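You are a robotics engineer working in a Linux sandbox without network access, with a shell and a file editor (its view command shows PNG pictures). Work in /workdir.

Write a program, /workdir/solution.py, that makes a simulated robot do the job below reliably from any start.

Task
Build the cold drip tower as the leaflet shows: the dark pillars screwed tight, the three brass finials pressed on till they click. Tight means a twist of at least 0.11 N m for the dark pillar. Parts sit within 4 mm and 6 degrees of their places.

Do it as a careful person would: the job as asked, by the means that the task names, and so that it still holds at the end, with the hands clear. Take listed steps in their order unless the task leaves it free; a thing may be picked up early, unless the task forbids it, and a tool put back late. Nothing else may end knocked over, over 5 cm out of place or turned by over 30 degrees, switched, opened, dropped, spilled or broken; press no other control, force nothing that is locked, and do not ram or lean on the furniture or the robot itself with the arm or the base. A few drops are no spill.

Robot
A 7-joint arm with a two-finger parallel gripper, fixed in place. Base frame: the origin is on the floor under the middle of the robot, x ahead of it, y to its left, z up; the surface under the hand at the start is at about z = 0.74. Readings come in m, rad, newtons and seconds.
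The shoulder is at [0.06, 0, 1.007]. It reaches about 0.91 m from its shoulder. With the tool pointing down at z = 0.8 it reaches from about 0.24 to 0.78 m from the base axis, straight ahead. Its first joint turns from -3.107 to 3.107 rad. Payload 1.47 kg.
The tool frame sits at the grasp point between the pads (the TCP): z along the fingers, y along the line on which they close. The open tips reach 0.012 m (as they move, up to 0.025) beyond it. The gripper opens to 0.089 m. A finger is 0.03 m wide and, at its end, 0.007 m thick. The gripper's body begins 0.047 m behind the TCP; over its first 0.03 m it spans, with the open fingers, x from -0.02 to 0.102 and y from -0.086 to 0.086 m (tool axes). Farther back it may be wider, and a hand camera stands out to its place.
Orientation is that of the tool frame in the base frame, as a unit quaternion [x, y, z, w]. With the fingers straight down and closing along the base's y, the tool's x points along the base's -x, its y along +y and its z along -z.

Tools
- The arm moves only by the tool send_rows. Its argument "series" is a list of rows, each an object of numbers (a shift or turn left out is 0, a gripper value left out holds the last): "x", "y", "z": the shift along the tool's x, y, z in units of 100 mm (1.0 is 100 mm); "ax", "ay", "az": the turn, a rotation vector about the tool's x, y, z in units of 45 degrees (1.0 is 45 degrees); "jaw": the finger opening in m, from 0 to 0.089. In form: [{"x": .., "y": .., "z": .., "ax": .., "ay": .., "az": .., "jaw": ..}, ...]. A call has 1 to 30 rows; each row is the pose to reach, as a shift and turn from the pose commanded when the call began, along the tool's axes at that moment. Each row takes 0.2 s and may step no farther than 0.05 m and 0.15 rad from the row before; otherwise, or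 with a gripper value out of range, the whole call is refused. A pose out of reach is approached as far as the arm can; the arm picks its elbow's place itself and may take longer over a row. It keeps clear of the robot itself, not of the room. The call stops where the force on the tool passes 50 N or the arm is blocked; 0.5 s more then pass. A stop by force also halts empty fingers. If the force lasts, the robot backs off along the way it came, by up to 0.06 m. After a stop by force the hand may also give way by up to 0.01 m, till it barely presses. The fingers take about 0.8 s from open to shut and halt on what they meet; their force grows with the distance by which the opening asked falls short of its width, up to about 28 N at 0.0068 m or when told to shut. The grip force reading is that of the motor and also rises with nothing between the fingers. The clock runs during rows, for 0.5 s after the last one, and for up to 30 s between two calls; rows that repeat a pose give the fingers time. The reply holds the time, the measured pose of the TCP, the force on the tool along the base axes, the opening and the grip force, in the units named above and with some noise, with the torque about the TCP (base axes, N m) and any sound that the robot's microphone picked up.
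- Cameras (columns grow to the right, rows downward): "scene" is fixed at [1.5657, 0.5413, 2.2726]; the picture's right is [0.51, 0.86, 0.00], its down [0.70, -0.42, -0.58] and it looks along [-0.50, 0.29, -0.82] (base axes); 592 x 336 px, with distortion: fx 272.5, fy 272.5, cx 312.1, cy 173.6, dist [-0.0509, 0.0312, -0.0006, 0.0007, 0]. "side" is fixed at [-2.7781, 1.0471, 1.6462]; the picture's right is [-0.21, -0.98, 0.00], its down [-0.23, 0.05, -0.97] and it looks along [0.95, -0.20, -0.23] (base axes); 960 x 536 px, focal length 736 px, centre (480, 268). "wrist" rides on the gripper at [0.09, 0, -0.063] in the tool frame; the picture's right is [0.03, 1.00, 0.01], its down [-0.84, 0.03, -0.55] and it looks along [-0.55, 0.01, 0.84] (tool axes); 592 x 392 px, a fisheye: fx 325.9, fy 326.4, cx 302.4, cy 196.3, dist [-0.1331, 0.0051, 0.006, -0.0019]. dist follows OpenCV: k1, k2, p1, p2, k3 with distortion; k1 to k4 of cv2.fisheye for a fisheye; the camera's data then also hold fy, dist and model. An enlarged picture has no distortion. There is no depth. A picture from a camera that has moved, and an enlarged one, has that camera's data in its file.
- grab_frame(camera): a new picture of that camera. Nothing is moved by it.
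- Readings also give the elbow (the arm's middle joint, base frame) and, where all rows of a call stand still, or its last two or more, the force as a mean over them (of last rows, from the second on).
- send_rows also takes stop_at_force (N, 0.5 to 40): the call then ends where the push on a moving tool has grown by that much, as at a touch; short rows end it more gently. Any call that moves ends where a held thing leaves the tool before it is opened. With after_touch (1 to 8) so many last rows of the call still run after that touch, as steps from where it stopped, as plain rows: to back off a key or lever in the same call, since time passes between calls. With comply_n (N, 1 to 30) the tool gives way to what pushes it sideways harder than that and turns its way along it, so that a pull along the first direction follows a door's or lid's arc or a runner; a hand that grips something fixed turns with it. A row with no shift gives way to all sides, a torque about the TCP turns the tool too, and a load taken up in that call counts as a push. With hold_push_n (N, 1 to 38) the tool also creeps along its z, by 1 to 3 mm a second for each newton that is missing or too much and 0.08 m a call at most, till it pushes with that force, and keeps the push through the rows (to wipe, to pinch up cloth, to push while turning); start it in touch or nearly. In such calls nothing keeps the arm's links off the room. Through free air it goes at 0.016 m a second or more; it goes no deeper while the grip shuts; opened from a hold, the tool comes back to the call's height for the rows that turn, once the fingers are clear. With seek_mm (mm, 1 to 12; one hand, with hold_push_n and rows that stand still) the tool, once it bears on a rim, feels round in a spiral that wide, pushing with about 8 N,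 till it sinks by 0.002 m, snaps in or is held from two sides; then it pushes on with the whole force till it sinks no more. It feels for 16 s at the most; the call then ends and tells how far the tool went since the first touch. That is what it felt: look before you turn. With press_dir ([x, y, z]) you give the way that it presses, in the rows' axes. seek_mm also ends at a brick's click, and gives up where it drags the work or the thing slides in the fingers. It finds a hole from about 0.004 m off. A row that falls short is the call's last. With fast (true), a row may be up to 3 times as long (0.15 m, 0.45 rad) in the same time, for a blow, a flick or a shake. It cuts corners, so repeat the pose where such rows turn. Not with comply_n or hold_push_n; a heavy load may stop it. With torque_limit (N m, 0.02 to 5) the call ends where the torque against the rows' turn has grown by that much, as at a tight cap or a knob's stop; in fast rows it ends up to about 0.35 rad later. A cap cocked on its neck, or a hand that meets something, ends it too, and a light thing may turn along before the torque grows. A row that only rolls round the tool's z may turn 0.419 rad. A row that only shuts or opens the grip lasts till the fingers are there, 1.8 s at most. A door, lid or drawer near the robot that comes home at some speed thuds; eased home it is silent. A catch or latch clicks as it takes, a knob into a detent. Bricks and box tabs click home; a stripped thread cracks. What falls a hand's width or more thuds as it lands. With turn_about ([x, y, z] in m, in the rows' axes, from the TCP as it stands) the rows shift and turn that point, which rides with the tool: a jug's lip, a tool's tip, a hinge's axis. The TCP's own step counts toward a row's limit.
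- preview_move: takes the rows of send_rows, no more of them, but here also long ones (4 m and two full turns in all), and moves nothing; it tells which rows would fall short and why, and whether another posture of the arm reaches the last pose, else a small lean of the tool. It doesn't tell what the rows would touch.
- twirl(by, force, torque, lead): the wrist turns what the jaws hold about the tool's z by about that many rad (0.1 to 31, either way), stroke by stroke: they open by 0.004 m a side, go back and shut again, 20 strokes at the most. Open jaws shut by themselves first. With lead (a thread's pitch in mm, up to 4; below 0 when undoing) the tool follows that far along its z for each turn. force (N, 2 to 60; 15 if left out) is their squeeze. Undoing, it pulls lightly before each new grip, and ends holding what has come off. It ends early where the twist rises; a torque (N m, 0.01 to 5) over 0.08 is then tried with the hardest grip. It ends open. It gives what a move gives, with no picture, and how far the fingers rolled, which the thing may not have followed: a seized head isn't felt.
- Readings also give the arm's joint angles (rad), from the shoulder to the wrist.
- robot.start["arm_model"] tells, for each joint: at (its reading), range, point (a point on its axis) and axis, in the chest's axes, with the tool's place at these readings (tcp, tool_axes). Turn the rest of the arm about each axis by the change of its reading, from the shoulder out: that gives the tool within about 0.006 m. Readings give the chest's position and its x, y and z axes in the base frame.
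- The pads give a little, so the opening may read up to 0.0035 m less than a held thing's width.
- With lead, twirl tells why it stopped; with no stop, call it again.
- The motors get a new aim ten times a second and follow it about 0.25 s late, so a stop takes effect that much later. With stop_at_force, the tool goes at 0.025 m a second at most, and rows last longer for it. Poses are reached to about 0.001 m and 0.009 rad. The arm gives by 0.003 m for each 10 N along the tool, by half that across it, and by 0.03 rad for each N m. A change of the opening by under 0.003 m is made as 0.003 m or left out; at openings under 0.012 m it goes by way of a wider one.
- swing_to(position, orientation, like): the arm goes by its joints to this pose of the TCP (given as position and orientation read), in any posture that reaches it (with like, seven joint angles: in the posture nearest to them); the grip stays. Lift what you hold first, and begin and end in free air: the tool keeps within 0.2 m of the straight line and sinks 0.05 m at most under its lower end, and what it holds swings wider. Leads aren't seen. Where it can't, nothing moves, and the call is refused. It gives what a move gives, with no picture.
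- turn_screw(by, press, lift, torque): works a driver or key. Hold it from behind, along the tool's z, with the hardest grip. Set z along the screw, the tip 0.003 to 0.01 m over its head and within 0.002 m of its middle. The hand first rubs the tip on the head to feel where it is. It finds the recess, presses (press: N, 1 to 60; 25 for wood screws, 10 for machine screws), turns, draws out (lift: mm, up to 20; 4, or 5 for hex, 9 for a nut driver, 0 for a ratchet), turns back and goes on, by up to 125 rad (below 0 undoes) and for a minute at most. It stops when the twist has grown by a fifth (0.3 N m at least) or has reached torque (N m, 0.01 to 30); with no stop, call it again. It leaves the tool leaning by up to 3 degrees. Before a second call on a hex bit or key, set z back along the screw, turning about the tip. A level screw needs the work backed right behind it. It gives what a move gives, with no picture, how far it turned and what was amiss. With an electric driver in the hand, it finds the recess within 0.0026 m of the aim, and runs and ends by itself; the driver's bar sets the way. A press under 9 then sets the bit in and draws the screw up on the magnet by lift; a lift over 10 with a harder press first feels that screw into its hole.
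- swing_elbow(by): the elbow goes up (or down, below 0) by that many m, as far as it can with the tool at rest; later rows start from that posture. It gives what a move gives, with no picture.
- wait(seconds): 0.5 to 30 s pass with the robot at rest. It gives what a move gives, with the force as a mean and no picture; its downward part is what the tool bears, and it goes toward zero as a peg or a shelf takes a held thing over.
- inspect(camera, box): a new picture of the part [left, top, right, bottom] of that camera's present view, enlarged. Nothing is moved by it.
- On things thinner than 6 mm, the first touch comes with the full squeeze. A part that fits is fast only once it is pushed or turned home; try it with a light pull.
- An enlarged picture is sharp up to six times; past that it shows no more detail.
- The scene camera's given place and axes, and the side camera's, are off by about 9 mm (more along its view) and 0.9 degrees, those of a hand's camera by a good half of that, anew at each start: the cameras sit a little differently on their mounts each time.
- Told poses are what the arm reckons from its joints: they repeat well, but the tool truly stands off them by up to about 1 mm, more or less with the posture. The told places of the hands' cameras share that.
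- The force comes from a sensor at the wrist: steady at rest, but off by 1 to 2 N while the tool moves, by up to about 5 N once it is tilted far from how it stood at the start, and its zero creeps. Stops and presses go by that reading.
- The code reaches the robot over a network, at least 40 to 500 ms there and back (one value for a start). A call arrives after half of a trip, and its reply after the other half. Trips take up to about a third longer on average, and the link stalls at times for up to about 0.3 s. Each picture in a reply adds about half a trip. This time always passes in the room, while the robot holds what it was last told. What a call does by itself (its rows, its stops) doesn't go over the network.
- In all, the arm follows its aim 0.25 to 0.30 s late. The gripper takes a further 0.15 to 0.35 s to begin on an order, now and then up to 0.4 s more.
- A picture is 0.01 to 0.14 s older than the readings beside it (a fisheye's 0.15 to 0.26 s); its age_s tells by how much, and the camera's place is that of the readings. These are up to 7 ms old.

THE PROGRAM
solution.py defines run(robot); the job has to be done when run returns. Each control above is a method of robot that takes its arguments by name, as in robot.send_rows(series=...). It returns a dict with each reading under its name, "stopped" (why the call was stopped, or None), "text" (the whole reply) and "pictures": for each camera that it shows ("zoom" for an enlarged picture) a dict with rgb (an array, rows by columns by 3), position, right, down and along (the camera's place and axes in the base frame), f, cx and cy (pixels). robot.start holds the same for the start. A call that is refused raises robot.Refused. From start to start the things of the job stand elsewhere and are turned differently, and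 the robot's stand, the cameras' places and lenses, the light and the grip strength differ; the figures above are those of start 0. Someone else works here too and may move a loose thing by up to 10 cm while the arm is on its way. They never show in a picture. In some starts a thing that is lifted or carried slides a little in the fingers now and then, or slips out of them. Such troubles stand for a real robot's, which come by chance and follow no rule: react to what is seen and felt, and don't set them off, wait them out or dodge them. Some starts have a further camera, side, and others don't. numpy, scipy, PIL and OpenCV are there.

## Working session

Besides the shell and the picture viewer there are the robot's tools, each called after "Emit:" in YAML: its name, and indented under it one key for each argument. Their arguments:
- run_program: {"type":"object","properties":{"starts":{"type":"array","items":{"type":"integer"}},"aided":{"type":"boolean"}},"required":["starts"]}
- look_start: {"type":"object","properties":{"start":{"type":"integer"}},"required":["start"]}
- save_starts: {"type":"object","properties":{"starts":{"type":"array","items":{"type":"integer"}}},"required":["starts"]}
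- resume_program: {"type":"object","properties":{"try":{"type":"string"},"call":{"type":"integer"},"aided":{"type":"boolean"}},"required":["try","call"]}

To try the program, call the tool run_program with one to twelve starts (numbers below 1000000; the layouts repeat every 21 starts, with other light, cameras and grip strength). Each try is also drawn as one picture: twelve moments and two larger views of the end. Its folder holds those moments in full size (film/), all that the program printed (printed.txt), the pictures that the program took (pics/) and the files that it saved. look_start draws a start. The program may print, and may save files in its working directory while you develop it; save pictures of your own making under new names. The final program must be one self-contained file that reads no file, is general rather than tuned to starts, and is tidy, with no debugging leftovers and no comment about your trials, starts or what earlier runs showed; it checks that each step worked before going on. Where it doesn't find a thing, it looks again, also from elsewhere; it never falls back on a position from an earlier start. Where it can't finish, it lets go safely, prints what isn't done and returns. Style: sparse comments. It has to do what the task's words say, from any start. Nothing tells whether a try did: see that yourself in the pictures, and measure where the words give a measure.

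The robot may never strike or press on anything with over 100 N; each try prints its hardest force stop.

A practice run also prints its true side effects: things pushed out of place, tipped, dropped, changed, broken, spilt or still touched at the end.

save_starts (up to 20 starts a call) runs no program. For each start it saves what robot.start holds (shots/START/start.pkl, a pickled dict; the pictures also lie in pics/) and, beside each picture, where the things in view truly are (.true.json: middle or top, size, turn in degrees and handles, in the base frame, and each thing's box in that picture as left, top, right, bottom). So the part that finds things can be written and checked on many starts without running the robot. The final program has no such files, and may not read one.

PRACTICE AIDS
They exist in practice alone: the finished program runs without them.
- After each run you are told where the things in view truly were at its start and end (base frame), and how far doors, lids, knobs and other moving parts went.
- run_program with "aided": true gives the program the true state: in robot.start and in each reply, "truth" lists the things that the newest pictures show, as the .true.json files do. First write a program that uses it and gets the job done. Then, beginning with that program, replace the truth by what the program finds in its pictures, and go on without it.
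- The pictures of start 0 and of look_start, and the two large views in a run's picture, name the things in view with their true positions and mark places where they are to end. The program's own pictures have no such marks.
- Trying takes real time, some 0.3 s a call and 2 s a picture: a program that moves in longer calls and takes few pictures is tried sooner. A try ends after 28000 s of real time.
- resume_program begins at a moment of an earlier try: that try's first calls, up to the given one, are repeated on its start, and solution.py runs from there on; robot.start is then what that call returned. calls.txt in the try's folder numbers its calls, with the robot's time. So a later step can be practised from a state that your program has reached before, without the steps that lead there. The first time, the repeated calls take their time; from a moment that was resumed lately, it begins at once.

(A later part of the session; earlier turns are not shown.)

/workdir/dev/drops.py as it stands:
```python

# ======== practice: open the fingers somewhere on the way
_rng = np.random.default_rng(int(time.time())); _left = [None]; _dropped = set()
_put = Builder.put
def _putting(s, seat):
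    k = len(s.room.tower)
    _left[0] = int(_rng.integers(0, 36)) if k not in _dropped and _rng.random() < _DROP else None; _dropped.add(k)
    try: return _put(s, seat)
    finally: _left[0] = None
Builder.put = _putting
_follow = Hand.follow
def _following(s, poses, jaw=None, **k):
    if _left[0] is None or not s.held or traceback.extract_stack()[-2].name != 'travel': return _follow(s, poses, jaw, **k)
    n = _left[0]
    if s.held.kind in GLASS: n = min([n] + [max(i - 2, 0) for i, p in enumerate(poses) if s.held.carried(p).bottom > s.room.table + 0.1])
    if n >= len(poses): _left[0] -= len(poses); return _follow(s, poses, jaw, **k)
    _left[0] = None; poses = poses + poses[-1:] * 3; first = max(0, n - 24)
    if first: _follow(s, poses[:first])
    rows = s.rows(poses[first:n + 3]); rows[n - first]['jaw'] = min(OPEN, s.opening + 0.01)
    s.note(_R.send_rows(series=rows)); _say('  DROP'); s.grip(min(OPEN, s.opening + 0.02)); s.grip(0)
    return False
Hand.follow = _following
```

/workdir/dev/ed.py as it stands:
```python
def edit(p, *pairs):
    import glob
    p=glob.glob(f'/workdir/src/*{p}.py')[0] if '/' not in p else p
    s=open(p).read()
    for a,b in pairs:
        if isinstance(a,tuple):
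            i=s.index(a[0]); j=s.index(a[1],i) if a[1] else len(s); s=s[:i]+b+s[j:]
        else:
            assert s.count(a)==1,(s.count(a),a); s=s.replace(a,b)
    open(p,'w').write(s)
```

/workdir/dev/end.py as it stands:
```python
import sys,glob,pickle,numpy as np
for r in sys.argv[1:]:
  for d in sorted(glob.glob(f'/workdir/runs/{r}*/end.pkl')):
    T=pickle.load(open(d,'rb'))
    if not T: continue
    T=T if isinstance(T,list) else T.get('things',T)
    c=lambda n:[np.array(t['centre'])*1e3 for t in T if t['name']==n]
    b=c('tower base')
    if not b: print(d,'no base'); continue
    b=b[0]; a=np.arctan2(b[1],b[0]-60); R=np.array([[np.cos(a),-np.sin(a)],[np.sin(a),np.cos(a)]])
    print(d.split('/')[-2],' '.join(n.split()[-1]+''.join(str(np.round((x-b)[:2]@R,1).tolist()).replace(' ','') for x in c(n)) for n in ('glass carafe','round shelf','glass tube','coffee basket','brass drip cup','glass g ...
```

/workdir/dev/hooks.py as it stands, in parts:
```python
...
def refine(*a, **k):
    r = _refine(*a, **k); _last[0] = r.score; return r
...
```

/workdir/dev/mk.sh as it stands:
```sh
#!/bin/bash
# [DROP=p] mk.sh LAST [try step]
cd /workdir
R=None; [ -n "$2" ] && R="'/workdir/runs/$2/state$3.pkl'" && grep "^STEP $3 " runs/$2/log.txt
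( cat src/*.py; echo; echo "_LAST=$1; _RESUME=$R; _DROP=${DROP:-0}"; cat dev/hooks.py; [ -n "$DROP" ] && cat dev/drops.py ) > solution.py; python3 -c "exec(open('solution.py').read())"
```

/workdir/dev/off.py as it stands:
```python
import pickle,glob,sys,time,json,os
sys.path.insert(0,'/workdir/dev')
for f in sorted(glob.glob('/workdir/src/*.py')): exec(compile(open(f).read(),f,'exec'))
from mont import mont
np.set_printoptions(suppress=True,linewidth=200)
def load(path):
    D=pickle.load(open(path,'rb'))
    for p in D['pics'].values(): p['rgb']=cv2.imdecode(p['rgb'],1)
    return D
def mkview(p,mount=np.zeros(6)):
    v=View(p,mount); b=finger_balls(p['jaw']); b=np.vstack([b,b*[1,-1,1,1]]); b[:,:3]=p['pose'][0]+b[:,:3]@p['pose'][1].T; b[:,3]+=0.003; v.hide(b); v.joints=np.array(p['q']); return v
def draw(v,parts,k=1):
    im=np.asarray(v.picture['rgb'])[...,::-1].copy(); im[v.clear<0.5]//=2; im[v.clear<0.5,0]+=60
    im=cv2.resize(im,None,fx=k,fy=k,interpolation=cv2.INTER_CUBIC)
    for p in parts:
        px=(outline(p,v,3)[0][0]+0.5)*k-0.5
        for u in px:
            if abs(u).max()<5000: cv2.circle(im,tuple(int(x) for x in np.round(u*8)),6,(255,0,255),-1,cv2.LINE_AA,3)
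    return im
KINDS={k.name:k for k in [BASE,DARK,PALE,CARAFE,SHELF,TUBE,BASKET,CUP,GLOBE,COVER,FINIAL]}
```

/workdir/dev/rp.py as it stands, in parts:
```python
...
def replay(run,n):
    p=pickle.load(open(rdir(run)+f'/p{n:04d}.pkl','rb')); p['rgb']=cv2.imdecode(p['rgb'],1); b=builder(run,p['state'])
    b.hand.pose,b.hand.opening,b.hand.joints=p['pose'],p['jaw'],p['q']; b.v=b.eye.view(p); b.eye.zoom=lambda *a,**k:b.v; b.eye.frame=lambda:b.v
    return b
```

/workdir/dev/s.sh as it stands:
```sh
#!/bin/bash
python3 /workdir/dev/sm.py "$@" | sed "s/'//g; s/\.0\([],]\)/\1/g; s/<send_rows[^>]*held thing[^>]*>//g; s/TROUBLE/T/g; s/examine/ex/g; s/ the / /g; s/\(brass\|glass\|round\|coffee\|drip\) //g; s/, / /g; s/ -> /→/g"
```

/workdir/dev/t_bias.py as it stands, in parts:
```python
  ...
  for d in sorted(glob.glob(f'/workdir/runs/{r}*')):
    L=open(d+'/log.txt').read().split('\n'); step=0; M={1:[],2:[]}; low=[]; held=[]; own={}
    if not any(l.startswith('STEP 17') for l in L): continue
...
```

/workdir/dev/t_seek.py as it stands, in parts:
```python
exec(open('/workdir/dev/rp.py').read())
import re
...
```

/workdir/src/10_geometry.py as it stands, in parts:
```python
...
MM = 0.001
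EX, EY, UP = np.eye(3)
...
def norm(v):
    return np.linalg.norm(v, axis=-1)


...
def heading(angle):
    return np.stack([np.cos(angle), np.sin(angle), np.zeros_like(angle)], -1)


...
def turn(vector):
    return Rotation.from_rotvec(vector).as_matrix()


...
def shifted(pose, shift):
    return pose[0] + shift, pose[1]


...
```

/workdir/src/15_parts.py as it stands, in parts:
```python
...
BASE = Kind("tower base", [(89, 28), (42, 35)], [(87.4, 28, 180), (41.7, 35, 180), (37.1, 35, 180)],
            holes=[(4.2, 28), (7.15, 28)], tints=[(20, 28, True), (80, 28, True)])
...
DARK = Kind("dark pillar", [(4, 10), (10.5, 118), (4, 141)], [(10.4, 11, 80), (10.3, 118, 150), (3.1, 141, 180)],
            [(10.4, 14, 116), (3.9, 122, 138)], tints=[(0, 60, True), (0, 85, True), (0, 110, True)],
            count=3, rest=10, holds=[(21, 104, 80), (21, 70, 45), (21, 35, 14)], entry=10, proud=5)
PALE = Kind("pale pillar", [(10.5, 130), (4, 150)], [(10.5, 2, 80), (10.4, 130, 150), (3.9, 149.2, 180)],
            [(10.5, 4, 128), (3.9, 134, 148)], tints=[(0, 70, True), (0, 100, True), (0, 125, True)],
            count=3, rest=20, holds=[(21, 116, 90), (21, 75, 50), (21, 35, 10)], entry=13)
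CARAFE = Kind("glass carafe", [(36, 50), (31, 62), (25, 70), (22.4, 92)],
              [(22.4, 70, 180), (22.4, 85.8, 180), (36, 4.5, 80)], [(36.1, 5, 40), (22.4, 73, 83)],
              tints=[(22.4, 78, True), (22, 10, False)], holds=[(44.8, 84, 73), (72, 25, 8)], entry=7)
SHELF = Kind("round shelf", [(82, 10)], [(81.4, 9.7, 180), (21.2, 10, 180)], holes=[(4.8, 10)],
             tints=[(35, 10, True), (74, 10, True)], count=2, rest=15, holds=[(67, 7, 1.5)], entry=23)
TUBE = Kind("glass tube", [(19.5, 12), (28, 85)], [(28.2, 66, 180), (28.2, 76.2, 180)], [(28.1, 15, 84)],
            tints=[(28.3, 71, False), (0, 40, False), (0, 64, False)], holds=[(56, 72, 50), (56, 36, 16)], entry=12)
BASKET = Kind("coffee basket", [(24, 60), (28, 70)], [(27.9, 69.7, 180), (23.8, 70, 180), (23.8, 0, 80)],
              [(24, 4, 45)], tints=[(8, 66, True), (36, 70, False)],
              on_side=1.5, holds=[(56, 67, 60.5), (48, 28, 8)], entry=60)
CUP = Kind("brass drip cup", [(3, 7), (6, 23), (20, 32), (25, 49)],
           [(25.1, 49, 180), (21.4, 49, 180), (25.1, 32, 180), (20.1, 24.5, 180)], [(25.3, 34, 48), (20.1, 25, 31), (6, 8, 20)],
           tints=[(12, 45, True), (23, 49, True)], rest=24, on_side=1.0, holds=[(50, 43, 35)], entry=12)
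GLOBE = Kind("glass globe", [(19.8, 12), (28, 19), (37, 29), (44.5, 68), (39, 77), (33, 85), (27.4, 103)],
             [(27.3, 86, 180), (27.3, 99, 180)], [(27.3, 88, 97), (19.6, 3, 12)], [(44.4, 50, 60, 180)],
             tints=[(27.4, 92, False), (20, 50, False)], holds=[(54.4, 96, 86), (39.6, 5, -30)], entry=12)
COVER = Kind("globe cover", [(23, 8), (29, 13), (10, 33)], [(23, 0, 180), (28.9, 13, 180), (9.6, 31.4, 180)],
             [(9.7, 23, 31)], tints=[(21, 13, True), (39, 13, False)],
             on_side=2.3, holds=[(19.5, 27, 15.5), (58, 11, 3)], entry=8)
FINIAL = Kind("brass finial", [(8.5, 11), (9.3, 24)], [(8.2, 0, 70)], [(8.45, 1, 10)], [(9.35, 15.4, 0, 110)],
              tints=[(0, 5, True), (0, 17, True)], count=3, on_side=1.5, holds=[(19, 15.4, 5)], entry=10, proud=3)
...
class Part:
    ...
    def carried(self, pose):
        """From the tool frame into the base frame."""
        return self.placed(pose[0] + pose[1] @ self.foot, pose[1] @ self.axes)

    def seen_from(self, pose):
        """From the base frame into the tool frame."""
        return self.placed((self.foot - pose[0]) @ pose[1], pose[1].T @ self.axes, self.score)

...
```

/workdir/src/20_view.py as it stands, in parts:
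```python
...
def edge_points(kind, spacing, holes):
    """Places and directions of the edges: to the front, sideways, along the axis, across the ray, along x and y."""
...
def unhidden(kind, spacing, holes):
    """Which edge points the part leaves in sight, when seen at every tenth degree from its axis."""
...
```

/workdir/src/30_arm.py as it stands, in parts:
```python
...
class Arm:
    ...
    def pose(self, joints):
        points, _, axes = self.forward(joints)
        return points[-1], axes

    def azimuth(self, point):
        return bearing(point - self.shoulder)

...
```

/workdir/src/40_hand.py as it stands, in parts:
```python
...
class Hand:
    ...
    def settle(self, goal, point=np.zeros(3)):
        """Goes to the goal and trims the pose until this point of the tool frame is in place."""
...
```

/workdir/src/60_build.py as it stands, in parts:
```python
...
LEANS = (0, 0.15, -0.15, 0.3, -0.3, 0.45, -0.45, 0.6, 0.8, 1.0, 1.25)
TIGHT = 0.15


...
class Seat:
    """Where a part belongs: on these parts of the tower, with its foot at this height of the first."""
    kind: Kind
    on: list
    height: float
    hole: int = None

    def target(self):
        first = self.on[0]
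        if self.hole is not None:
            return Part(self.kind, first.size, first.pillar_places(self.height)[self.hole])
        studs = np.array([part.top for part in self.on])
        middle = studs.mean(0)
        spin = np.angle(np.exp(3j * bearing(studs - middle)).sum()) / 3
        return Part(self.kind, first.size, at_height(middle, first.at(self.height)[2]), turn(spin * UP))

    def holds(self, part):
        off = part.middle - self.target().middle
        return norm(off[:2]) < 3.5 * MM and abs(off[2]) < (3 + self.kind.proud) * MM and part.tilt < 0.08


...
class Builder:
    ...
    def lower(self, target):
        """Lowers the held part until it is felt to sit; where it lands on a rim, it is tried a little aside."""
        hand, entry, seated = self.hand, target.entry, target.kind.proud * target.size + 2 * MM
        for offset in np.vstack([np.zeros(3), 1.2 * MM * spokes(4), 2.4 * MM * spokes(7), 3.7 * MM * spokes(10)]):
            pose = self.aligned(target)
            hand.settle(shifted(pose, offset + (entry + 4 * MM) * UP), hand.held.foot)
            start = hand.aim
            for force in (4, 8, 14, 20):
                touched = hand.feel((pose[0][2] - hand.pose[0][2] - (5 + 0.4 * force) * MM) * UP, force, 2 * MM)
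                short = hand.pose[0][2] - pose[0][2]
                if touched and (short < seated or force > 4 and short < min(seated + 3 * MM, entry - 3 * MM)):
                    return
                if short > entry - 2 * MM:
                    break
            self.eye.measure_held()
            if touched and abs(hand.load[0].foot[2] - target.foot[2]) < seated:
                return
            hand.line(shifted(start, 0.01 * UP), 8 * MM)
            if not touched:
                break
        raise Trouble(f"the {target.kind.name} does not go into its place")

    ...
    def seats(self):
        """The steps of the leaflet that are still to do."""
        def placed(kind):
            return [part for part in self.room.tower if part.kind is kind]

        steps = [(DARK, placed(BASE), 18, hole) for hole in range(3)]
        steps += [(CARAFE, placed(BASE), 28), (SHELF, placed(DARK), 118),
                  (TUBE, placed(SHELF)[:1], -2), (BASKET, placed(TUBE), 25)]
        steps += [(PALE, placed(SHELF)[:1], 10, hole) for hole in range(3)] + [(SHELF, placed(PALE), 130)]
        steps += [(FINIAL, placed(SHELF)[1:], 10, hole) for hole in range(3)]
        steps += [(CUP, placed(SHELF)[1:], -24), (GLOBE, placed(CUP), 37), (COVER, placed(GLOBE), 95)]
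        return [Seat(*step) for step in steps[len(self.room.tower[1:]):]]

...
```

View /tmp/a.png

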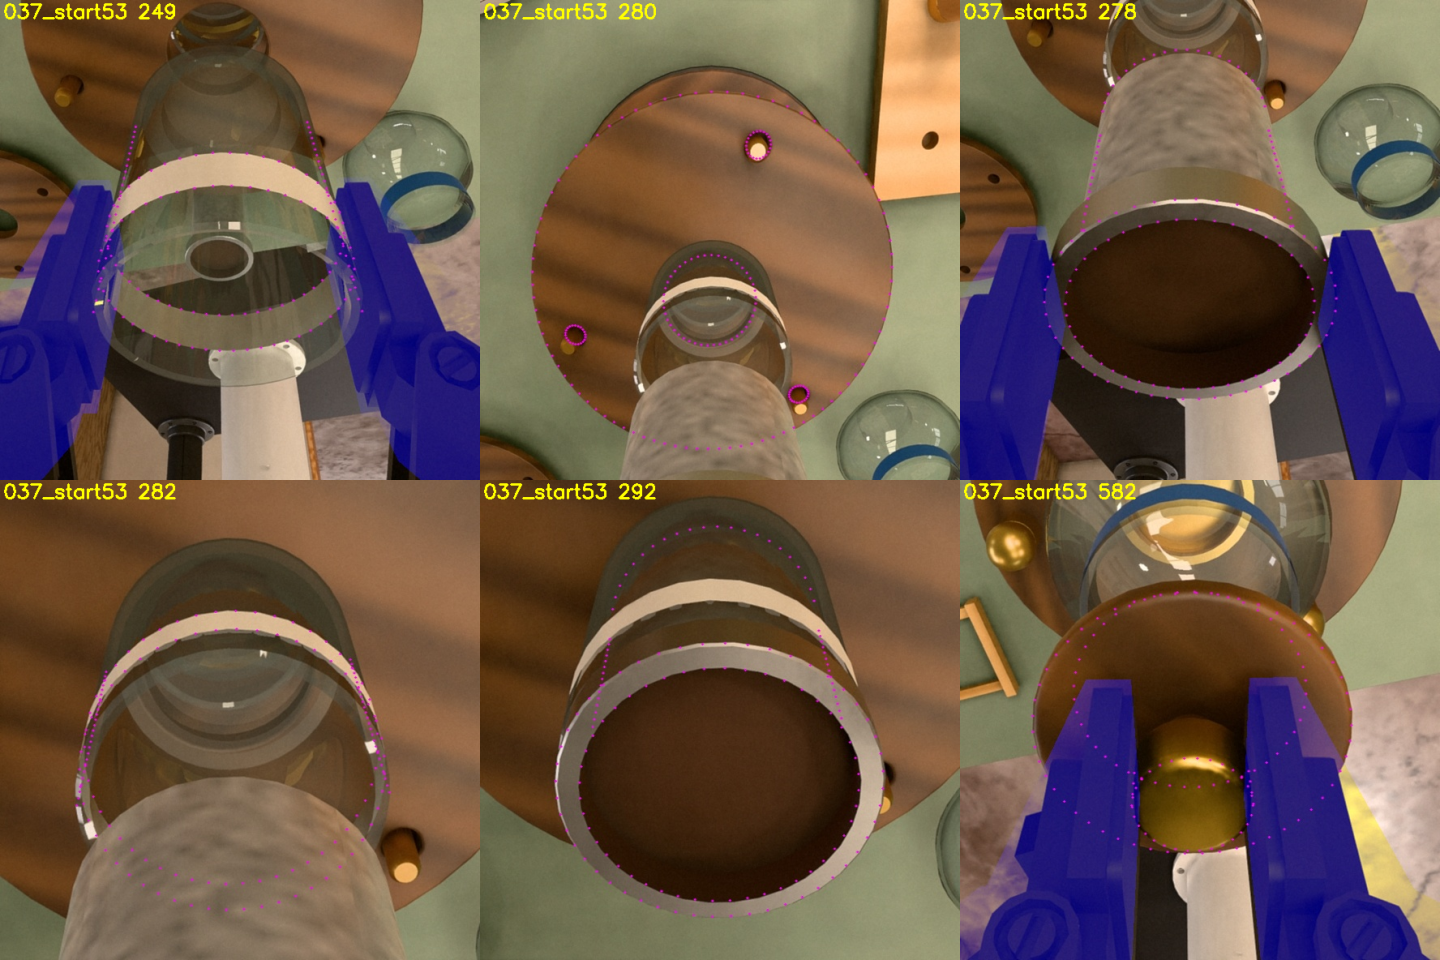

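```bash
cd /workdir && cat > dev/t_bias2.py <<'E'
exec(open('/workdir/dev/rp.py').read())
D={}; H={}
for d in sorted(glob.glob('/workdir/runs/03[0-24-9]*')):
    step=0; run=d.split('/')[-1]
    for l in open(d+'/log.txt'):
        w=l.split()
        if l.startswith('STEP'): step=int(w[1])
        if l[0]=='#': p=np.array(eval([x for x in w if x.startswith('p[')][0][1:]))
        if l.startswith('  lowered') and w[2]=='True' and step in (4,5,6,7,11,15,16,17):
            o=np.array(eval(w[3])); a=np.arctan2(p[1],p[0]-60)
            if abs(o[2])<2 and norm(o[:2])<1.5: D.setdefault(step,[]).append(o@turn(a*UP))
        if l.startswith('  held') and step==7 and abs(eval(w[6])[2])<1: H[run]=int(w[1])
for s,v in D.items(): print(s,len(v),np.mean(v,0).round(2),np.std(v,0).round(2))
for run,n in list(H.items())[:12]:
    b=replay(run,n); h=b.hand; part=h.held.carried(h.pose); out=[]
    for rb,rf in ((23.8,24),(23.4,23.6),(23,23.2),(22.6,23)):
        BASKET.rings[2]=(rb,0,80); BASKET.flanks[0]=(rf,4,45); edge_points.cache_clear(); unhidden.cache_clear()
        s=refine(part,[b.v],[MM,.5*MM,MM,.004,.02,0],frame=h.pose[1]); q=s.seen_from(h.pose)
        out.append(f'{s.score:.2f} {(q.foot-h.held.foot)[0]*1e3:5.1f} {(q.top-h.held.top)[0]*1e3:5.1f} {(q.top-h.held.top)[2]*1e3:5.1f} |')
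    print(run,*out)
E
python3 dev/t_bias2.py
```

```text
4 21 [ 0.62 -0.04  0.15] [0.35 0.26 0.62]
5 31 [0.46 0.18 0.07] [0.29 0.35 0.6 ]
6 18 [ 0.27 -0.04  0.02] [0.28 0.29 0.42]
7 18 [ 0.55 -0.04 -0.09] [0.3  0.35 0.48]
11 17 [ 0.27 -0.05  0.21] [0.23 0.26 0.62]
15 16 [ 0.14 -0.04  0.77] [0.37 0.34 0.53]
16 16 [ 0.32 -0.15  0.5 ] [0.38 0.29 0.38]
17 15 [ 0.26 -0.19  0.75] [0.28 0.34 0.48]
030_start14 0.92  -1.0   0.2   0.0 | 0.92  -0.5   0.4  -0.2 | 0.90  -0.1   0.5  -0.3 | 0.90   0.3   0.7  -0.4 |
031_start1 0.95  -1.4  -0.3  -0.4 | 0.93  -0.9  -0.0  -0.6 | 0.92  -0.5   0.2  -0.8 | 0.91  -0.1   0.4  -1.0 |
032_start48 0.84  -1.0  -0.6   0.8 | 0.85  -0.8  -0.5   0.7 | 0.84  -0.6  -0.4   0.6 | 0.88  -0.7  -0.4   0.6 |
032_start57 0.89  -0.4   0.1   0.6 | 0.90   0.0   0.3   0.5 | 0.89   0.3   0.4   0.4 | 0.89   0.6   0.5   0.3 |
032_start58 0.86  -0.9  -0.4   0.6 | 0.88  -0.9  -0.4   0.7 | 0.88  -0.9  -0.4   0.6 | 0.90  -0.9  -0.4   0.6 |
034_start20 0.94  -1.2  -0.5   0.3 | 0.93  -0.8  -0.2   0.1 | 0.92  -0.5  -0.1   0.0 | 0.91  -0.2   0.0  -0.1 |
034_start42 0.94   0.1   0.2  -0.5 | 0.95   0.2   0.2  -0.5 | 0.95   0.1   0.1  -0.5 | 0.95   0.2   0.2  -0.5 |
034_start48 0.86  -1.5  -0.9  -0.2 | 0.87  -1.5  -0.9  -0.2 | 0.89  -1.2  -0.8  -0.3 | 0.89  -1.0  -0.6  -0.4 |
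035_start45 0.88  -0.9  -0.2   0.5 | 0.89  -0.7  -0.1   0.4 | 0.91  -0.4  -0.0   0.3 | 0.90  -0.0   0.1   0.2 |
035_start46 0.87  -0.3  -0.0  -0.2 | 0.87  -1.0  -0.3   0.1 | 0.89  -1.0  -0.3   0.1 | 0.89  -0.6  -0.2  -0.0 |
035_start47 0.90  -1.5  -0.8   0.6 | 0.90  -1.0  -0.5   0.4 | 0.90  -0.7  -0.4   0.3 | 0.88  -0.4  -0.3   0.2 |
035_start51 0.94  -1.1  -0.4   0.8 | 0.93  -0.8  -0.2   0.6 | 0.93  -0.4   0.0   0.4 | 0.92  -0.1   0.2   0.3 |
```

```bash
cd /workdir && python3 - <<'E'
exec(open('dev/ed.py').read())
edit('parts',
('''[(24, 60), (28, 70)], [(27.9, 69.7, 180), (23.8, 70, 180), (23.8, 0, 80)],
              [(24, 4, 45)]''','''[(23.5, 60), (28, 70)], [(27.9, 69.7, 180), (23.8, 70, 180), (22.8, 0, 80)],
              [(23.2, 4, 45)]'''),('(48, 28, 8)','(46.5, 28, 8)'))
edit('build',
('''TIGHT = 0.15
''','''TIGHT = 0.15                   # the twist, in N m, to which a pillar is screwed
DRIFT = 0.5 * MM               # how far the hand strays outwards as it sinks
'''),
('on these parts of the tower, with','in line with these parts of the tower, with'),
('''            hand.settle(shifted(pose, offset + (entry + 4 * MM) * UP), hand.held.foot)
''','''            hand.settle(shifted(pose, offset - drift + (entry + 4 * MM) * UP), hand.held.foot)
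'''),
('''        for offset in np.vstack([np.zeros(3), 1.2''','''        drift = DRIFT * heading(hand.arm.azimuth(target.foot))
        for offset in np.vstack([np.zeros(3), 1.2'''),
(('        steps = [(DARK, placed(BASE)','        return [Seat(*step)'),
'''        base, lower, upper = placed(BASE), placed(SHELF)[:1], placed(SHELF)[1:]
        steps = [(DARK, base, 18, hole) for hole in range(3)]
        steps += [(CARAFE, base, 28), (SHELF, placed(DARK), 118), (TUBE, lower, -2), (BASKET, placed(TUBE) + base, 25)]
        steps += [(PALE, lower, 10, hole) for hole in range(3)] + [(SHELF, placed(PALE), 130)]
        steps += [(FINIAL, upper, 10, hole) for hole in range(3)]
        steps += [(CUP, upper, -24), (GLOBE, placed(CUP) + base, 37), (COVER, placed(GLOBE) + base, 95)]
'''))
E
dev/mk.sh 20
```

```text
(no output)
```

Emit:
run_program:
  starts: [53,49,50,52,54,55,56,59]
  aided: true

```text
start 53: the program ran to its end; ended at 1482 s after 740 calls; force stops 0; side effects: none; picture: runs/038_start53/film.png
truly, at the start (base frame, m): tower base middle [0.566, -0.137, 0.754], turned 113.0 degrees; glass carafe middle [0.361, -0.426, 0.785], turned 58.0 degrees; round shelf middle [0.411, 0.156, 0.755], turned 75.0 degrees; round shelf middle [0.597, 0.115, 0.754], turned -52.0 degrees; glass tube middle [0.362, 0.373, 0.781], turned 6.0 degrees; coffee basket middle [0.341, -0.054, 0.773], turned 6.0 degrees; pale pillar middle [0.633, -0.305, 0.837], turned -41.0 degrees; pale pillar middle [0.63, -0.347, 0.837], turned 69.0 degrees; pale pillar middle [0.597, -0.412, 0.837], turned -106.0 degrees; brass drip cup middle [0.537, -0.499, 0.788], turned 101.0 degrees; glass globe middle [0.369, -0.222, 0.791], turned -5.0 degrees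; globe cover middle [0.467, 0.306, 0.753], turned -98.0 degrees; dark pillar middle [0.567, -0.286, 0.822], turned 32.0 degrees; dark pillar middle [0.549, -0.347, 0.822], turned 71.0 degrees; dark pillar middle [0.53, -0.408, 0.822], turned 38.0 degrees; brass finial middle [0.709, 0.369, 0.746], turned 158.0 degrees
truly, at the end (base frame, m): tower base middle [0.565, -0.138, 0.754], turned 112.0 degrees; glass carafe middle [0.564, -0.138, 0.815], turned -179.0 degrees; round shelf middle [0.565, -0.138, 0.886], turned -8.0 degrees; round shelf middle [0.566, -0.139, 1.035], turned -128.0 degrees; glass tube middle [0.566, -0.139, 0.924], turned -64.0 degrees; coffee basket middle [0.565, -0.139, 0.943], turned -12.0 degrees; pale pillar middle [0.5, -0.165, 0.972], turned -31.0 degrees; pale pillar middle [0.574, -0.068, 0.972], turned 148.0 degrees; pale pillar middle [0.621, -0.181, 0.972], turned -66.0 degrees; brass drip cup middle [0.566, -0.139, 1.031], turned 122.0 degrees; glass globe middle [0.566, -0.139, 1.099], turned 17.0 degrees; globe cover middle [0.565, -0.139, 1.163], turned 167.0 degrees; dark pillar middle [0.575, -0.068, 0.83], turned 22.0 degrees; dark pillar middle [0.5, -0.165, 0.83], turned 149.0 degrees; dark pillar middle [0.621, -0.181, 0.83], turned 74.0 degrees; brass finial middle [0.574, -0.068, 1.054], turned 94.0 degrees
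The tower is built.

start 49: the program ran to its end; ended at 1349 s after 686 calls; force stops 0; side effects: none; picture: runs/038_start49/film.png
truly, at the start (base frame, m): tower base middle [0.548, -0.189, 0.753], turned 84.0 degrees; glass carafe middle [0.396, -0.403, 0.78], turned 84.0 degrees; round shelf middle [0.391, 0.115, 0.755], turned -123.0 degrees; round shelf middle [0.574, 0.075, 0.755], turned -49.0 degrees; glass tube middle [0.332, -0.095, 0.777], turned -175.0 degrees; coffee basket middle [0.29, -0.223, 0.77], turned 54.0 degrees; pale pillar middle [0.537, -0.355, 0.828], turned 170.0 degrees; pale pillar middle [0.553, -0.385, 0.828], turned 72.0 degrees; pale pillar middle [0.58, -0.478, 0.828], turned 34.0 degrees; brass drip cup middle [0.563, -0.545, 0.783], turned -87.0 degrees; glass globe middle [0.438, 0.255, 0.786], turned -112.0 degrees; globe cover middle [0.623, 0.352, 0.752], turned 18.0 degrees; dark pillar middle [0.491, -0.365, 0.813], turned -29.0 degrees; dark pillar middle [0.504, -0.421, 0.813], turned 46.0 degrees; dark pillar middle [0.518, -0.477, 0.813], turned -108.0 degrees; brass finial middle [0.313, 0.261, 0.745], turned -16.0 degrees
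truly, at the end (base frame, m): tower base middle [0.547, -0.189, 0.753], turned 84.0 degrees; glass carafe middle [0.547, -0.189, 0.807], turned 124.0 degrees; round shelf middle [0.547, -0.188, 0.871], turned -156.0 degrees; round shelf middle [0.547, -0.189, 1.005], turned -36.0 degrees; glass tube middle [0.548, -0.189, 0.905], turned -175.0 degrees; coffee basket middle [0.548, -0.188, 0.922], turned 74.0 degrees; pale pillar middle [0.484, -0.183, 0.948], turned -141.0 degrees; pale pillar middle [0.573, -0.246, 0.948], turned 76.0 degrees; pale pillar middle [0.585, -0.138, 0.948], turned 54.0 degrees; brass drip cup middle [0.546, -0.189, 1.002], turned -75.0 degrees; glass globe middle [0.546, -0.189, 1.062], turned -165.0 degrees; globe cover middle [0.545, -0.188, 1.12], turned -22.0 degrees; dark pillar middle [0.584, -0.138, 0.821], turned 22.0 degrees; dark pillar middle [0.573, -0.246, 0.821], turned 60.0 degrees; dark pillar middle [0.484, -0.182, 0.821], turned -49.0 degrees; brass finial middle [0.484, -0.183, 1.022], turned 162.0 degrees
The tower is built.

start 50: the program ran to its end; ended at 1508 s after 698 calls; force stops 0; side effects: none; picture: runs/038_start50/film.png
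truly, at the start (base frame, m): tower base middle [0.468, 0.266, 0.763], turned -77.0 degrees; glass carafe middle [0.573, -0.098, 0.793], turned -122.0 degrees; round shelf middle [0.193, 0.403, 0.764], turned 149.0 degrees; round shelf middle [0.37, 0.496, 0.764], turned -26.0 degrees; glass tube middle [0.257, 0.204, 0.789], turned -111.0 degrees; coffee basket middle [0.399, 0.052, 0.781], turned 35.0 degrees; pale pillar middle [0.588, 0.198, 0.844], turned 108.0 degrees; pale pillar middle [0.613, 0.111, 0.844], turned -51.0 degrees; pale pillar middle [0.682, 0.098, 0.844], turned -173.0 degrees; brass drip cup middle [0.702, 0.004, 0.796], turned 90.0 degrees; glass globe middle [0.061, 0.481, 0.798], turned -24.0 degrees; globe cover middle [0.204, 0.727, 0.762], turned 169.0 degrees; dark pillar middle [0.537, 0.132, 0.828], turned -125.0 degrees; dark pillar middle [0.58, 0.087, 0.828], turned 176.0 degrees; dark pillar middle [0.623, 0.043, 0.828], turned -134.0 degrees; brass finial middle [0.205, 0.607, 0.755], turned 85.0 degrees
truly, at the end (base frame, m): tower base middle [0.467, 0.266, 0.763], turned -77.0 degrees; glass carafe middle [0.467, 0.266, 0.822], turned -103.0 degrees; round shelf middle [0.467, 0.266, 1.035], turned 43.0 degrees; round shelf middle [0.467, 0.266, 0.891], turned -77.0 degrees; glass tube middle [0.467, 0.267, 0.927], turned 74.0 degrees; coffee basket middle [0.467, 0.267, 0.945], turned 60.0 degrees; pale pillar middle [0.533, 0.281, 0.974], turned 136.0 degrees; pale pillar middle [0.447, 0.201, 0.974], turned -31.0 degrees; pale pillar middle [0.42, 0.315, 0.974], turned -143.0 degrees; brass drip cup middle [0.468, 0.266, 1.031], turned 119.0 degrees; glass globe middle [0.468, 0.266, 1.096], turned -78.0 degrees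; globe cover middle [0.467, 0.266, 1.158], turned 115.0 degrees; dark pillar middle [0.42, 0.315, 0.837], turned -157.0 degrees; dark pillar middle [0.447, 0.201, 0.837], turned 110.0 degrees; dark pillar middle [0.533, 0.281, 0.837], turned -136.0 degrees; brass finial middle [0.533, 0.281, 1.053], turned -76.0 degrees
The tower is built.

start 52: the program ran to its end; ended at 1345 s after 610 calls; force stops 0; side effects: none; picture: runs/038_start52/film.png
truly, at the start (base frame, m): tower base middle [0.486, 0.025, 0.768], turned 165.0 degrees; glass carafe middle [0.349, -0.411, 0.798], turned 170.0 degrees; round shelf middle [0.34, 0.27, 0.768], turned -104.0 degrees; round shelf middle [0.549, 0.277, 0.768], turned -38.0 degrees; glass tube middle [0.301, 0.471, 0.794], turned -130.0 degrees; coffee basket middle [0.309, -0.289, 0.786], turned 64.0 degrees; pale pillar middle [0.573, -0.12, 0.85], turned -147.0 degrees; pale pillar middle [0.57, -0.176, 0.85], turned -88.0 degrees; pale pillar middle [0.593, -0.252, 0.85], turned 137.0 degrees; brass drip cup middle [0.614, -0.33, 0.801], turned 9.0 degrees; glass globe middle [0.421, -0.219, 0.804], turned 17.0 degrees; globe cover middle [0.452, 0.522, 0.767], turned 24.0 degrees; dark pillar middle [0.509, -0.144, 0.834], turned 111.0 degrees; dark pillar middle [0.531, -0.204, 0.834], turned -61.0 degrees; dark pillar middle [0.554, -0.263, 0.834], turned -78.0 degrees; brass finial middle [0.489, 0.437, 0.759], turned 168.0 degrees
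truly, at the end (base frame, m): tower base middle [0.484, 0.026, 0.768], turned 166.0 degrees; glass carafe middle [0.484, 0.027, 0.827], turned -117.0 degrees; round shelf middle [0.484, 0.026, 1.046], turned 166.0 degrees; round shelf middle [0.484, 0.026, 0.898], turned -74.0 degrees; glass tube middle [0.485, 0.026, 0.936], turned 170.0 degrees; coffee basket middle [0.484, 0.026, 0.954], turned 121.0 degrees; pale pillar middle [0.467, -0.042, 0.983], turned -147.0 degrees; pale pillar middle [0.434, 0.075, 0.983], turned -18.0 degrees; pale pillar middle [0.551, 0.044, 0.983], turned 177.0 degrees; brass drip cup middle [0.483, 0.025, 1.042], turned 39.0 degrees; glass globe middle [0.482, 0.025, 1.109], turned 50.0 degrees; globe cover middle [0.482, 0.025, 1.172], turned -22.0 degrees; dark pillar middle [0.467, -0.042, 0.843], turned -107.0 degrees; dark pillar middle [0.551, 0.045, 0.843], turned 92.0 degrees; dark pillar middle [0.434, 0.074, 0.843], turned 72.0 degrees; brass finial middle [0.551, 0.044, 1.064], turned 110.0 degrees
The tower is built.

start 54: the program ran to its end; ended at 1281 s after 654 calls; force stops 0; side effects: none; picture: runs/038_start54/film.png
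truly, at the start (base frame, m): tower base middle [0.496, -0.098, 0.759], turned -89.0 degrees; glass carafe middle [0.354, -0.057, 0.79], turned -81.0 degrees; round shelf middle [0.336, 0.094, 0.76], turned -59.0 degrees; round shelf middle [0.534, 0.167, 0.76], turned -23.0 degrees; glass tube middle [0.365, -0.198, 0.786], turned 26.0 degrees; coffee basket middle [0.369, -0.45, 0.778], turned -169.0 degrees; pale pillar middle [0.662, -0.187, 0.842], turned 61.0 degrees; pale pillar middle [0.672, -0.26, 0.842], turned -91.0 degrees; pale pillar middle [0.689, -0.331, 0.842], turned -76.0 degrees; brass drip cup middle [0.707, -0.414, 0.793], turned 99.0 degrees; glass globe middle [0.273, 0.371, 0.795], turned -155.0 degrees; globe cover middle [0.389, 0.293, 0.758], turned 77.0 degrees; dark pillar middle [0.61, -0.223, 0.826], turned 165.0 degrees; dark pillar middle [0.63, -0.283, 0.826], turned 28.0 degrees; dark pillar middle [0.65, -0.344, 0.826], turned 38.0 degrees; brass finial middle [0.34, 0.243, 0.751], turned 104.0 degrees
truly, at the end (base frame, m): tower base middle [0.496, -0.097, 0.759], turned -89.0 degrees; glass carafe middle [0.495, -0.097, 0.819], turned -51.0 degrees; round shelf middle [0.496, -0.097, 1.039], turned -89.0 degrees; round shelf middle [0.496, -0.097, 0.891], turned -89.0 degrees; glass tube middle [0.496, -0.097, 0.928], turned 36.0 degrees; coffee basket middle [0.495, -0.097, 0.947], turned 150.0 degrees; pale pillar middle [0.566, -0.096, 0.976], turned 99.0 degrees; pale pillar middle [0.462, -0.159, 0.976], turned -91.0 degrees; pale pillar middle [0.459, -0.037, 0.976], turned -46.0 degrees; brass drip cup middle [0.496, -0.097, 1.035], turned 119.0 degrees; glass globe middle [0.495, -0.097, 1.102], turned 135.0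 degrees; globe cover middle [0.495, -0.098, 1.166], turned -10.0 degrees; dark pillar middle [0.566, -0.096, 0.835], turned -61.0 degrees; dark pillar middle [0.46, -0.037, 0.835], turned 157.0 degrees; dark pillar middle [0.462, -0.159, 0.835], turned 125.0 degrees; brass finial middle [0.566, -0.096, 1.058], turned 105.0 degrees
The tower is built.

start 55: the program ran to its end; ended at 1435 s after 637 calls; force stops 0; side effects: none; picture: runs/038_start55/film.png
truly, at the start (base frame, m): tower base middle [0.573, -0.08, 0.766], turned 99.0 degrees; glass carafe middle [0.35, 0.312, 0.797], turned -156.0 degrees; round shelf middle [0.386, 0.13, 0.765], turned -71.0 degrees; round shelf middle [0.586, 0.132, 0.765], turned -42.0 degrees; glass tube middle [0.334, -0.442, 0.793], turned -34.0 degrees; coffee basket middle [0.354, -0.217, 0.785], turned -115.0 degrees; pale pillar middle [0.692, -0.314, 0.85], turned -1.0 degrees; pale pillar middle [0.675, -0.372, 0.85], turned -161.0 degrees; pale pillar middle [0.646, -0.414, 0.85], turned 176.0 degrees; brass drip cup middle [0.601, -0.49, 0.8], turned -22.0 degrees; glass globe middle [0.466, -0.288, 0.803], turned 11.0 degrees; globe cover middle [0.544, 0.382, 0.765], turned -31.0 degrees; dark pillar middle [0.652, -0.277, 0.834], turned -147.0 degrees; dark pillar middle [0.628, -0.337, 0.834], turned -154.0 degrees; dark pillar middle [0.603, -0.397, 0.834], turned 109.0 degrees; brass finial middle [0.65, 0.324, 0.757], turned 3.0 degrees
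truly, at the end (base frame, m): tower base middle [0.572, -0.08, 0.766], turned 99.0 degrees; glass carafe middle [0.57, -0.079, 0.827], turned 164.0 degrees; round shelf middle [0.571, -0.08, 1.051], turned -141.0 degrees; round shelf middle [0.572, -0.08, 0.9], turned -21.0 degrees; glass tube middle [0.571, -0.08, 0.938], turned 15.0 degrees; coffee basket middle [0.571, -0.08, 0.957], turned -78.0 degrees; pale pillar middle [0.616, -0.135, 0.987], turned 9.0 degrees; pale pillar middle [0.501, -0.091, 0.987], turned -101.0 degrees; pale pillar middle [0.597, -0.014, 0.987], turned -144.0 degrees; brass drip cup middle [0.572, -0.08, 1.047], turned 8.0 degrees; glass globe middle [0.571, -0.08, 1.115], turned 43.0 degrees; globe cover middle [0.571, -0.08, 1.18], turned -84.0 degrees; dark pillar middle [0.501, -0.091, 0.843], turned -112.0 degrees; dark pillar middle [0.597, -0.013, 0.843], turned -123.0 degrees; dark pillar middle [0.617, -0.135, 0.843], turned 152.0 degrees; brass finial middle [0.597, -0.014, 1.07], turned 163.0 degrees
The tower is built.

start 56: the program ran to its end; ended at 1706 s after 739 calls; force stops 0; side effects: none; picture: runs/038_start56/film.png
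truly, at the start (base frame, m): tower base middle [0.506, -0.12, 0.756], turned 151.0 degrees; glass carafe middle [0.361, -0.036, 0.786], turned -90.0 degrees; round shelf middle [0.386, 0.146, 0.756], turned -45.0 degrees; round shelf middle [0.574, 0.108, 0.756], turned -56.0 degrees; glass tube middle [0.213, -0.409, 0.782], turned -7.0 degrees; coffee basket middle [0.683, -0.237, 0.774], turned -111.0 degrees; pale pillar middle [0.575, -0.328, 0.838], turned -156.0 degrees; pale pillar middle [0.542, -0.364, 0.838], turned 103.0 degrees; pale pillar middle [0.539, -0.413, 0.838], turned 162.0 degrees; brass drip cup middle [0.471, -0.494, 0.789], turned 85.0 degrees; glass globe middle [0.632, 0.388, 0.792], turned -155.0 degrees; globe cover middle [0.394, 0.327, 0.755], turned 129.0 degrees; dark pillar middle [0.527, -0.289, 0.822], turned 46.0 degrees; dark pillar middle [0.501, -0.347, 0.822], turned 126.0 degrees; dark pillar middle [0.476, -0.404, 0.822], turned -100.0 degrees; brass finial middle [0.54, 0.307, 0.747], turned -78.0 degrees
truly, at the end (base frame, m): tower base middle [0.506, -0.119, 0.756], turned 151.0 degrees; glass carafe middle [0.506, -0.12, 0.815], turned -110.0 degrees; round shelf middle [0.505, -0.119, 0.886], turned -89.0 degrees; round shelf middle [0.574, 0.108, 0.756], turned -56.0 degrees; glass tube middle [0.506, -0.12, 0.923], turned 43.0 degrees; coffee basket middle [0.682, -0.24, 0.774], turned -116.0 degrees; pale pillar middle [0.575, -0.328, 0.838], turned -156.0 degrees; pale pillar middle [0.542, -0.364, 0.838], turned 103.0 degrees; pale pillar middle [0.539, -0.413, 0.838], turned 162.0 degrees; brass drip cup middle [0.471, -0.494, 0.789], turned 85.0 degrees; glass globe middle [0.632, 0.388, 0.792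], turned -155.0 degrees; globe cover middle [0.394, 0.327, 0.755], turned 129.0 degrees; dark pillar middle [0.575, -0.117, 0.831], turned -94.0 degrees; dark pillar middle [0.47, -0.06, 0.831], turned -19.0 degrees; dark pillar middle [0.473, -0.18, 0.831], turned -44.0 degrees; brass finial middle [0.54, 0.307, 0.747], turned -78.0 degrees
Stopped: the coffee basket cannot be gripped where it is. Not done: coffee basket, pale pillar, pale pillar, pale pillar, round shelf, brass finial, brass finial, brass finial, brass drip cup, glass globe, globe cover.

start 59: the program ran to its end; ended at 1445 s after 622 calls; force stops 0; side effects: none; picture: runs/038_start59/film.png
truly, at the start (base frame, m): tower base middle [0.504, -0.163, 0.767], turned -91.0 degrees; glass carafe middle [0.507, 0.327, 0.796], turned -99.0 degrees; round shelf middle [0.425, 0.094, 0.768], turned 175.0 degrees; round shelf middle [0.604, 0.056, 0.768], turned -53.0 degrees; glass tube middle [0.313, -0.227, 0.792], turned 64.0 degrees; coffee basket middle [0.692, -0.377, 0.785], turned -100.0 degrees; pale pillar middle [0.477, -0.363, 0.846], turned 169.0 degrees; pale pillar middle [0.478, -0.404, 0.846], turned 61.0 degrees; pale pillar middle [0.428, -0.473, 0.846], turned -40.0 degrees; brass drip cup middle [0.388, -0.523, 0.799], turned 150.0 degrees; glass globe middle [0.263, -0.454, 0.801], turned 68.0 degrees; globe cover middle [0.663, 0.333, 0.766], turned -167.0 degrees; dark pillar middle [0.42, -0.321, 0.831], turned 56.0 degrees; dark pillar middle [0.402, -0.378, 0.831], turned -25.0 degrees; dark pillar middle [0.384, -0.436, 0.831], turned -109.0 degrees; brass finial middle [0.661, 0.237, 0.759], turned -13.0 degrees
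truly, at the end (base frame, m): tower base middle [0.504, -0.163, 0.767], turned -91.0 degrees; glass carafe middle [0.504, -0.163, 0.824], turned -138.0 degrees; round shelf middle [0.504, -0.163, 0.892], turned 149.0 degrees; round shelf middle [0.504, -0.163, 1.033], turned -91.0 degrees; glass tube middle [0.504, -0.164, 0.928], turned 84.0 degrees; coffee basket middle [0.504, -0.164, 0.946], turned -85.0 degrees; pale pillar middle [0.57, -0.164, 0.973], turned -121.0 degrees; pale pillar middle [0.469, -0.22, 0.973], turned 72.0 degrees; pale pillar middle [0.472, -0.104, 0.973], turned 0.0 degrees; brass drip cup middle [0.505, -0.163, 1.029], turned 180.0 degrees; glass globe middle [0.504, -0.164, 1.094], turned 119.0 degrees; globe cover middle [0.504, -0.164, 1.154], turned 140.0 degrees; dark pillar middle [0.57, -0.165, 0.839], turned 32.0 degrees; dark pillar middle [0.469, -0.22, 0.839], turned -24.0 degrees; dark pillar middle [0.472, -0.104, 0.839], turned -73.0 degrees; brass finial middle [0.472, -0.104, 1.051], turned 152.0 degrees
The tower is built.
```

```bash
cd /workdir; python3 dev/end.py 038; dev/s.sh 038 | cut -c1-1500
```

```text
038_start49 carafe[0.0,0.0] shelf[-0.4,0.9][0.0,0.0] tube[0.9,0.4] basket[0.6,1.3] cup[-0.9,-0.4] globe[-0.9,-0.4] cover[-2.2,0.2]
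038_start50 carafe[0.0,0.0] shelf[0.0,0.0][0.0,0.0] tube[0.5,0.8] basket[0.5,0.8] cup[0.8,-0.5] globe[0.8,-0.5] cover[0.0,0.0]
038_start52 carafe[0.1,1.0] shelf[0.0,0.0][0.0,0.0] tube[1.0,-0.1] basket[0.0,0.0] cup[-1.1,-0.9] globe[-2.1,-0.9] cover[-2.1,-0.9]
038_start53 carafe[-1.0,-0.3] shelf[0.0,0.0][1.2,-0.7] tube[1.2,-0.7] basket[0.3,-1.0] cup[1.2,-0.7] globe[1.2,-0.7] cover[0.3,-1.0]
038_start54 carafe[-1.0,-0.2] shelf[0.0,0.0][0.0,0.0] tube[0.0,0.0] basket[-1.0,-0.2] cup[0.0,0.0] globe[-1.0,-0.2] cover[-0.8,-1.2]
038_start55 carafe[-2.1,0.7] shelf[-1.0,-0.2][0.0,0.0] tube[-1.0,-0.2] basket[-1.0,-0.2] cup[0.0,0.0] globe[-1.0,-0.2] cover[-1.0,-0.2]
038_start56 carafe[0.3,-1.0] shelf[-1.0,-0.3][7.2,236.9] tube[0.3,-1.0] basket[201.2,-71.5] cup[62.9,-371.3] globe[-9.0,522.3] cover[-223.2,402.1]
038_start59 carafe[0.0,0.0] shelf[0.0,0.0][0.0,0.0] tube[0.3,-0.9] basket[0.3,-0.9] cup[0.9,0.3] globe[0.3,-0.9] cover[0.3,-0.9]
038_start49 s0.958 cNone cNone stock s0.9579 |1dar 4.1 tw17.8! |2dar 3.9 tw17.6! |3dar 3.9 tw18.0! |4car 0.1 |5she 0.4 |6tub -0.2 |7bas 0.1 |8pal 0.0 |9pal -0.1 |10pal 1.1 |11she  <T 393 shelf slipped from fingers> <SLIP 393 shelf h 327 d 1 w 30> <ex 431 shelf (0 [547,-188,1000] 0)→(0.92 [552,-201,1026] 0)> m434pal:F0.24/0.0 m436pal:F0.21/0.0 m438pal:F0.06/0.0 0.2 |12fin 0.5 snap@20 |13fin 1.5 snap@28 |14fin 0.7 snap@28 |15cup h588:0.84/3.3 0.3 |16glo 0.4 |17cov <T 638 fingers did not close on globe cover> <ex 661 cover (0.96 [623,352,753] 0)→(0.94 [691,326,752] 1)> -0.7 <END 685> 

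038_start50 s1.0281 cNone cNone stock s1.028 |1dar 5.0 tw18.5 tw1.1! |2dar 4.8 tw18.3 tw1.5! |3dar 4.4 tw18.2 tw1.5! |4car 0.4 |5she 0.4 |6tub  <T 250 tube slipped from fingers> <SLIP 250 tube h 64 d 181 w 4> <ex 290 tube (0.69 [341,144,775] 89)→(0.75 [339,144,775] 89)> <grasp 294 tube lean 0.00 pitch 1.57 w 58> m307she:F0.42/0.0 -0.4 |7bas 0.8 |8pal h363:0.79/19.4 14.7 15.6 16.1 2.9 2.9 |9pal 0.7 |10pal 0.5 |11she 1.3 |12fin 1.6 snap@20 |13fin m540she:F0.68/0.0 <T 540 tower is not where it was> m557she:F0.0/0.0 1.7 snap@28 |14fin 1.5 snap@20 |15cup 0.8 |16glo 1.3 |17cov 1.6 <END 697> 

038_start52 s1.0555 cNone cNone stock s1.0555 |1dar 3.1 tw16.1! |2dar 3.6 tw16.1! |3dar 10.1 2.7 tw15.8! |4car -0.3 |5she -0.9 |6tub -0.6 |7bas -0.8 |8pal -0.2 |9pal -0.3 |10pal -0.1 m379pal:T0.95/2.3 |11she m384pal:T0.87/2.3 -0.9 |12fin 1.7 snap@20 |13fin 0.3 snap@20 |14fin 1.8 snap@20 |15cup -0.1 |16glo 0.0 |17cov 0.2 <END 609> 

038_start53 s1.0638 cNone cNone stock s1.0651 |1dar 4.7 tw17.6! |2dar 4.9 tw18.3 tw0.0! |3dar 4.4 tw17.6! |4car  <T 190 carafe slipped from fingers> <SLIP 190 carafe h 41 d 238 w 9> <ex 228 carafe (0.58 [470,-316,774] 89)→(0.7 [470,-315,775] 90)> <grasp 232 carafe lean 0.00 pitch 1.57 w 77> 0.8 <T 246 carafe had to be laid anew> <ex 270 carafe (0 [446,-18,774] 90)→(0.71 [444,-18,775] 90)> <grasp 270 carafe lean 1.00 pitch -0.57 w 48> h282:0.83/6.9 1.3 m293car:T0.78/2.5 |5she 1.3 |6tub 0.7 |7bas 1.3 |8pal 0.8 |9pal 1.1 |10pal 0.7 |11she 1.8 |12fin 0.8 snap@28 |13fin <grasp 530 finial lean 0.30 pitch 1.80 w 20> 2.3 snap@28 |14fin 2.0 snap@28 |15cup 1.1 |16glo 1.3 |17cov  <T 671 globe cover slipped from fingers> <SLIP 671 cover h 33 d 456 w 0> <ex 711 cover (0.84 [484,286,759] 1)→(0.9 [483,286,755] 0)> 1.9 <END 739> 

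038_start54 s1.0628 cNone cNone stock s1.0623 |1dar 3.8 tw16.3! |2dar 4.2 tw16.3! |3dar 3.7 tw16.5! |4car 0.3 |5she 0.3 |6tub 0.4 |7bas 0.5 |8pal 0.2 |9pal 0.1 |10pal 0.4 |11she 0.6 |12fin 1.8 snap@12 |13fin 1.6 snap@28 |14fin 1.1 snap@28 |15cup <grasp 525 cup lean 0.30 pitch 0.30 w 53> 1.1 |16glo h562:0.95/4.5 0.9 |17cov  <T 585 globe cover slipped from fingers> <SLIP 585 cover h 40 d 266 w 0> <ex 625 cover (0.85 [384,186,766] 19)→(0.85 [383,186,766] 23)> <grasp 628 cover lean 0.00 pitch 0.41 w 21> 0.4 <END 653> 

038_start55 s1.0799 cNone cNone stock s1.0802 |1dar 4.4 tw17.6! |2dar 4.1 tw17.4! |3dar 4.3 tw17.8! |4car 0.7 |5she <T 226 a finger met something on way to shelf> <ex 255 shelf (0.95 [586,132,766] 8)→(0.92 [645,122,762] 5)> 0.2 |6tub 0.4 |7bas 0.4 |8pal 0.4 |9pal 0.4 |10pal 0.2 |11she 0.8 |12fin 2.8 snap@20 |13fin 2.0 snap@28 |14fin 2.4 snap@28 |15cup 0.8 |16glo 0.1 |17cov 0.5 <END 636> 

038_start56 s1.0514 cNone cNone stock s1.0509 |1dar -0.5 <T 121 finial had to be laid anew> 3.3 tw15.8! |2dar 3.6 tw15.4! |3dar h199:0.86/28.2 6.9 tw2.8[ grip shut on nothing] tw0.0[ jaws are shut and hold nothing] tw0.0[ jaws are shut and hold nothing] <T 206 a dark pillar does not come tight> <ex 229 dark (0 [471,-181,831] 0)→None [(0.27 [493,-166,782] 106)]> <T 229 there is no dark pillar where one seemed to be> <ex 265 dark (0 [505,-120,954] 0)→None [(0.25 [507,-138,902] 128)]> <ex 277 dark (0.73 [367,-278,750] 94)→(0.85 [365,-278,749] 89)> <grasp 280 dark lean 0.00 pitch 1.57 w 22> m293bas:T0.53/0.3 3.3 tw15.6! |4car 0.5 |5she 0.4 |6tub 0.3 |7bas <ex 414 basket (0.74 [682,-239,775] 0)→(0.9 [682,-239,775] 0)> <T 423 basket cannot be gripped where it is> <ex 449 basket (0.9 [681,-209,775] 0)→(0.92 [681,-242,775] 0)> <T 449 basket cannot be gripped where it is> <ex 473 basket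 (0.92 [681,-242,775] 0)→(0.87 [681,-242,775] 0)> <T 473 basket cannot be gripped where it is> <ex 497 basket (0.87 [681,-242,775] 0)→(0.88 [681,-242,775] 0)> <T 497 basket cannot be gripped where it is> <ex 521 basket (0.88 [681,-242,775] 0)→(0.89 [681,-242,775] 0)> <T 521 basket cannot be gripped where it is> <ex 545 basket (0.89 [681,-242,775] 0)→(0.88 [681,-242,775] 0)> <T 545 basket cannot be gripped where it is> <ex 569 basket (0.88 [681,-242,775] 0)→(0.9 [681,-242,775] 0)> <T 569 basket cannot be gripped where it is> <ex 593 basket (0.9 [681,-242,775] 0)→(0.89 [681,-242,775] 0)> <T 593 basket can

038_start59 s1.011 cNone stock s1.0118 |1dar 4.5 tw18.5 tw0.5! |2dar 4.0 tw18.3 tw0.5! |3dar 4.1 tw19.0 tw0.0! |4car -0.0 |5she 0.2 |6tub -0.3 |7bas 0.4 |8pal 0.0 |9pal 0.0 |10pal 0.1 |11she 0.2 |12fin m425she:F0.0/0.0 <T 425 tower is not where it was> m440she:F0.59/0.0 1.1 snap@20 |13fin 0.6 snap@12 |14fin 1.3 snap@28 |15cup 0.3 |16glo -0.1 |17cov 0.4 <END 621> 
```

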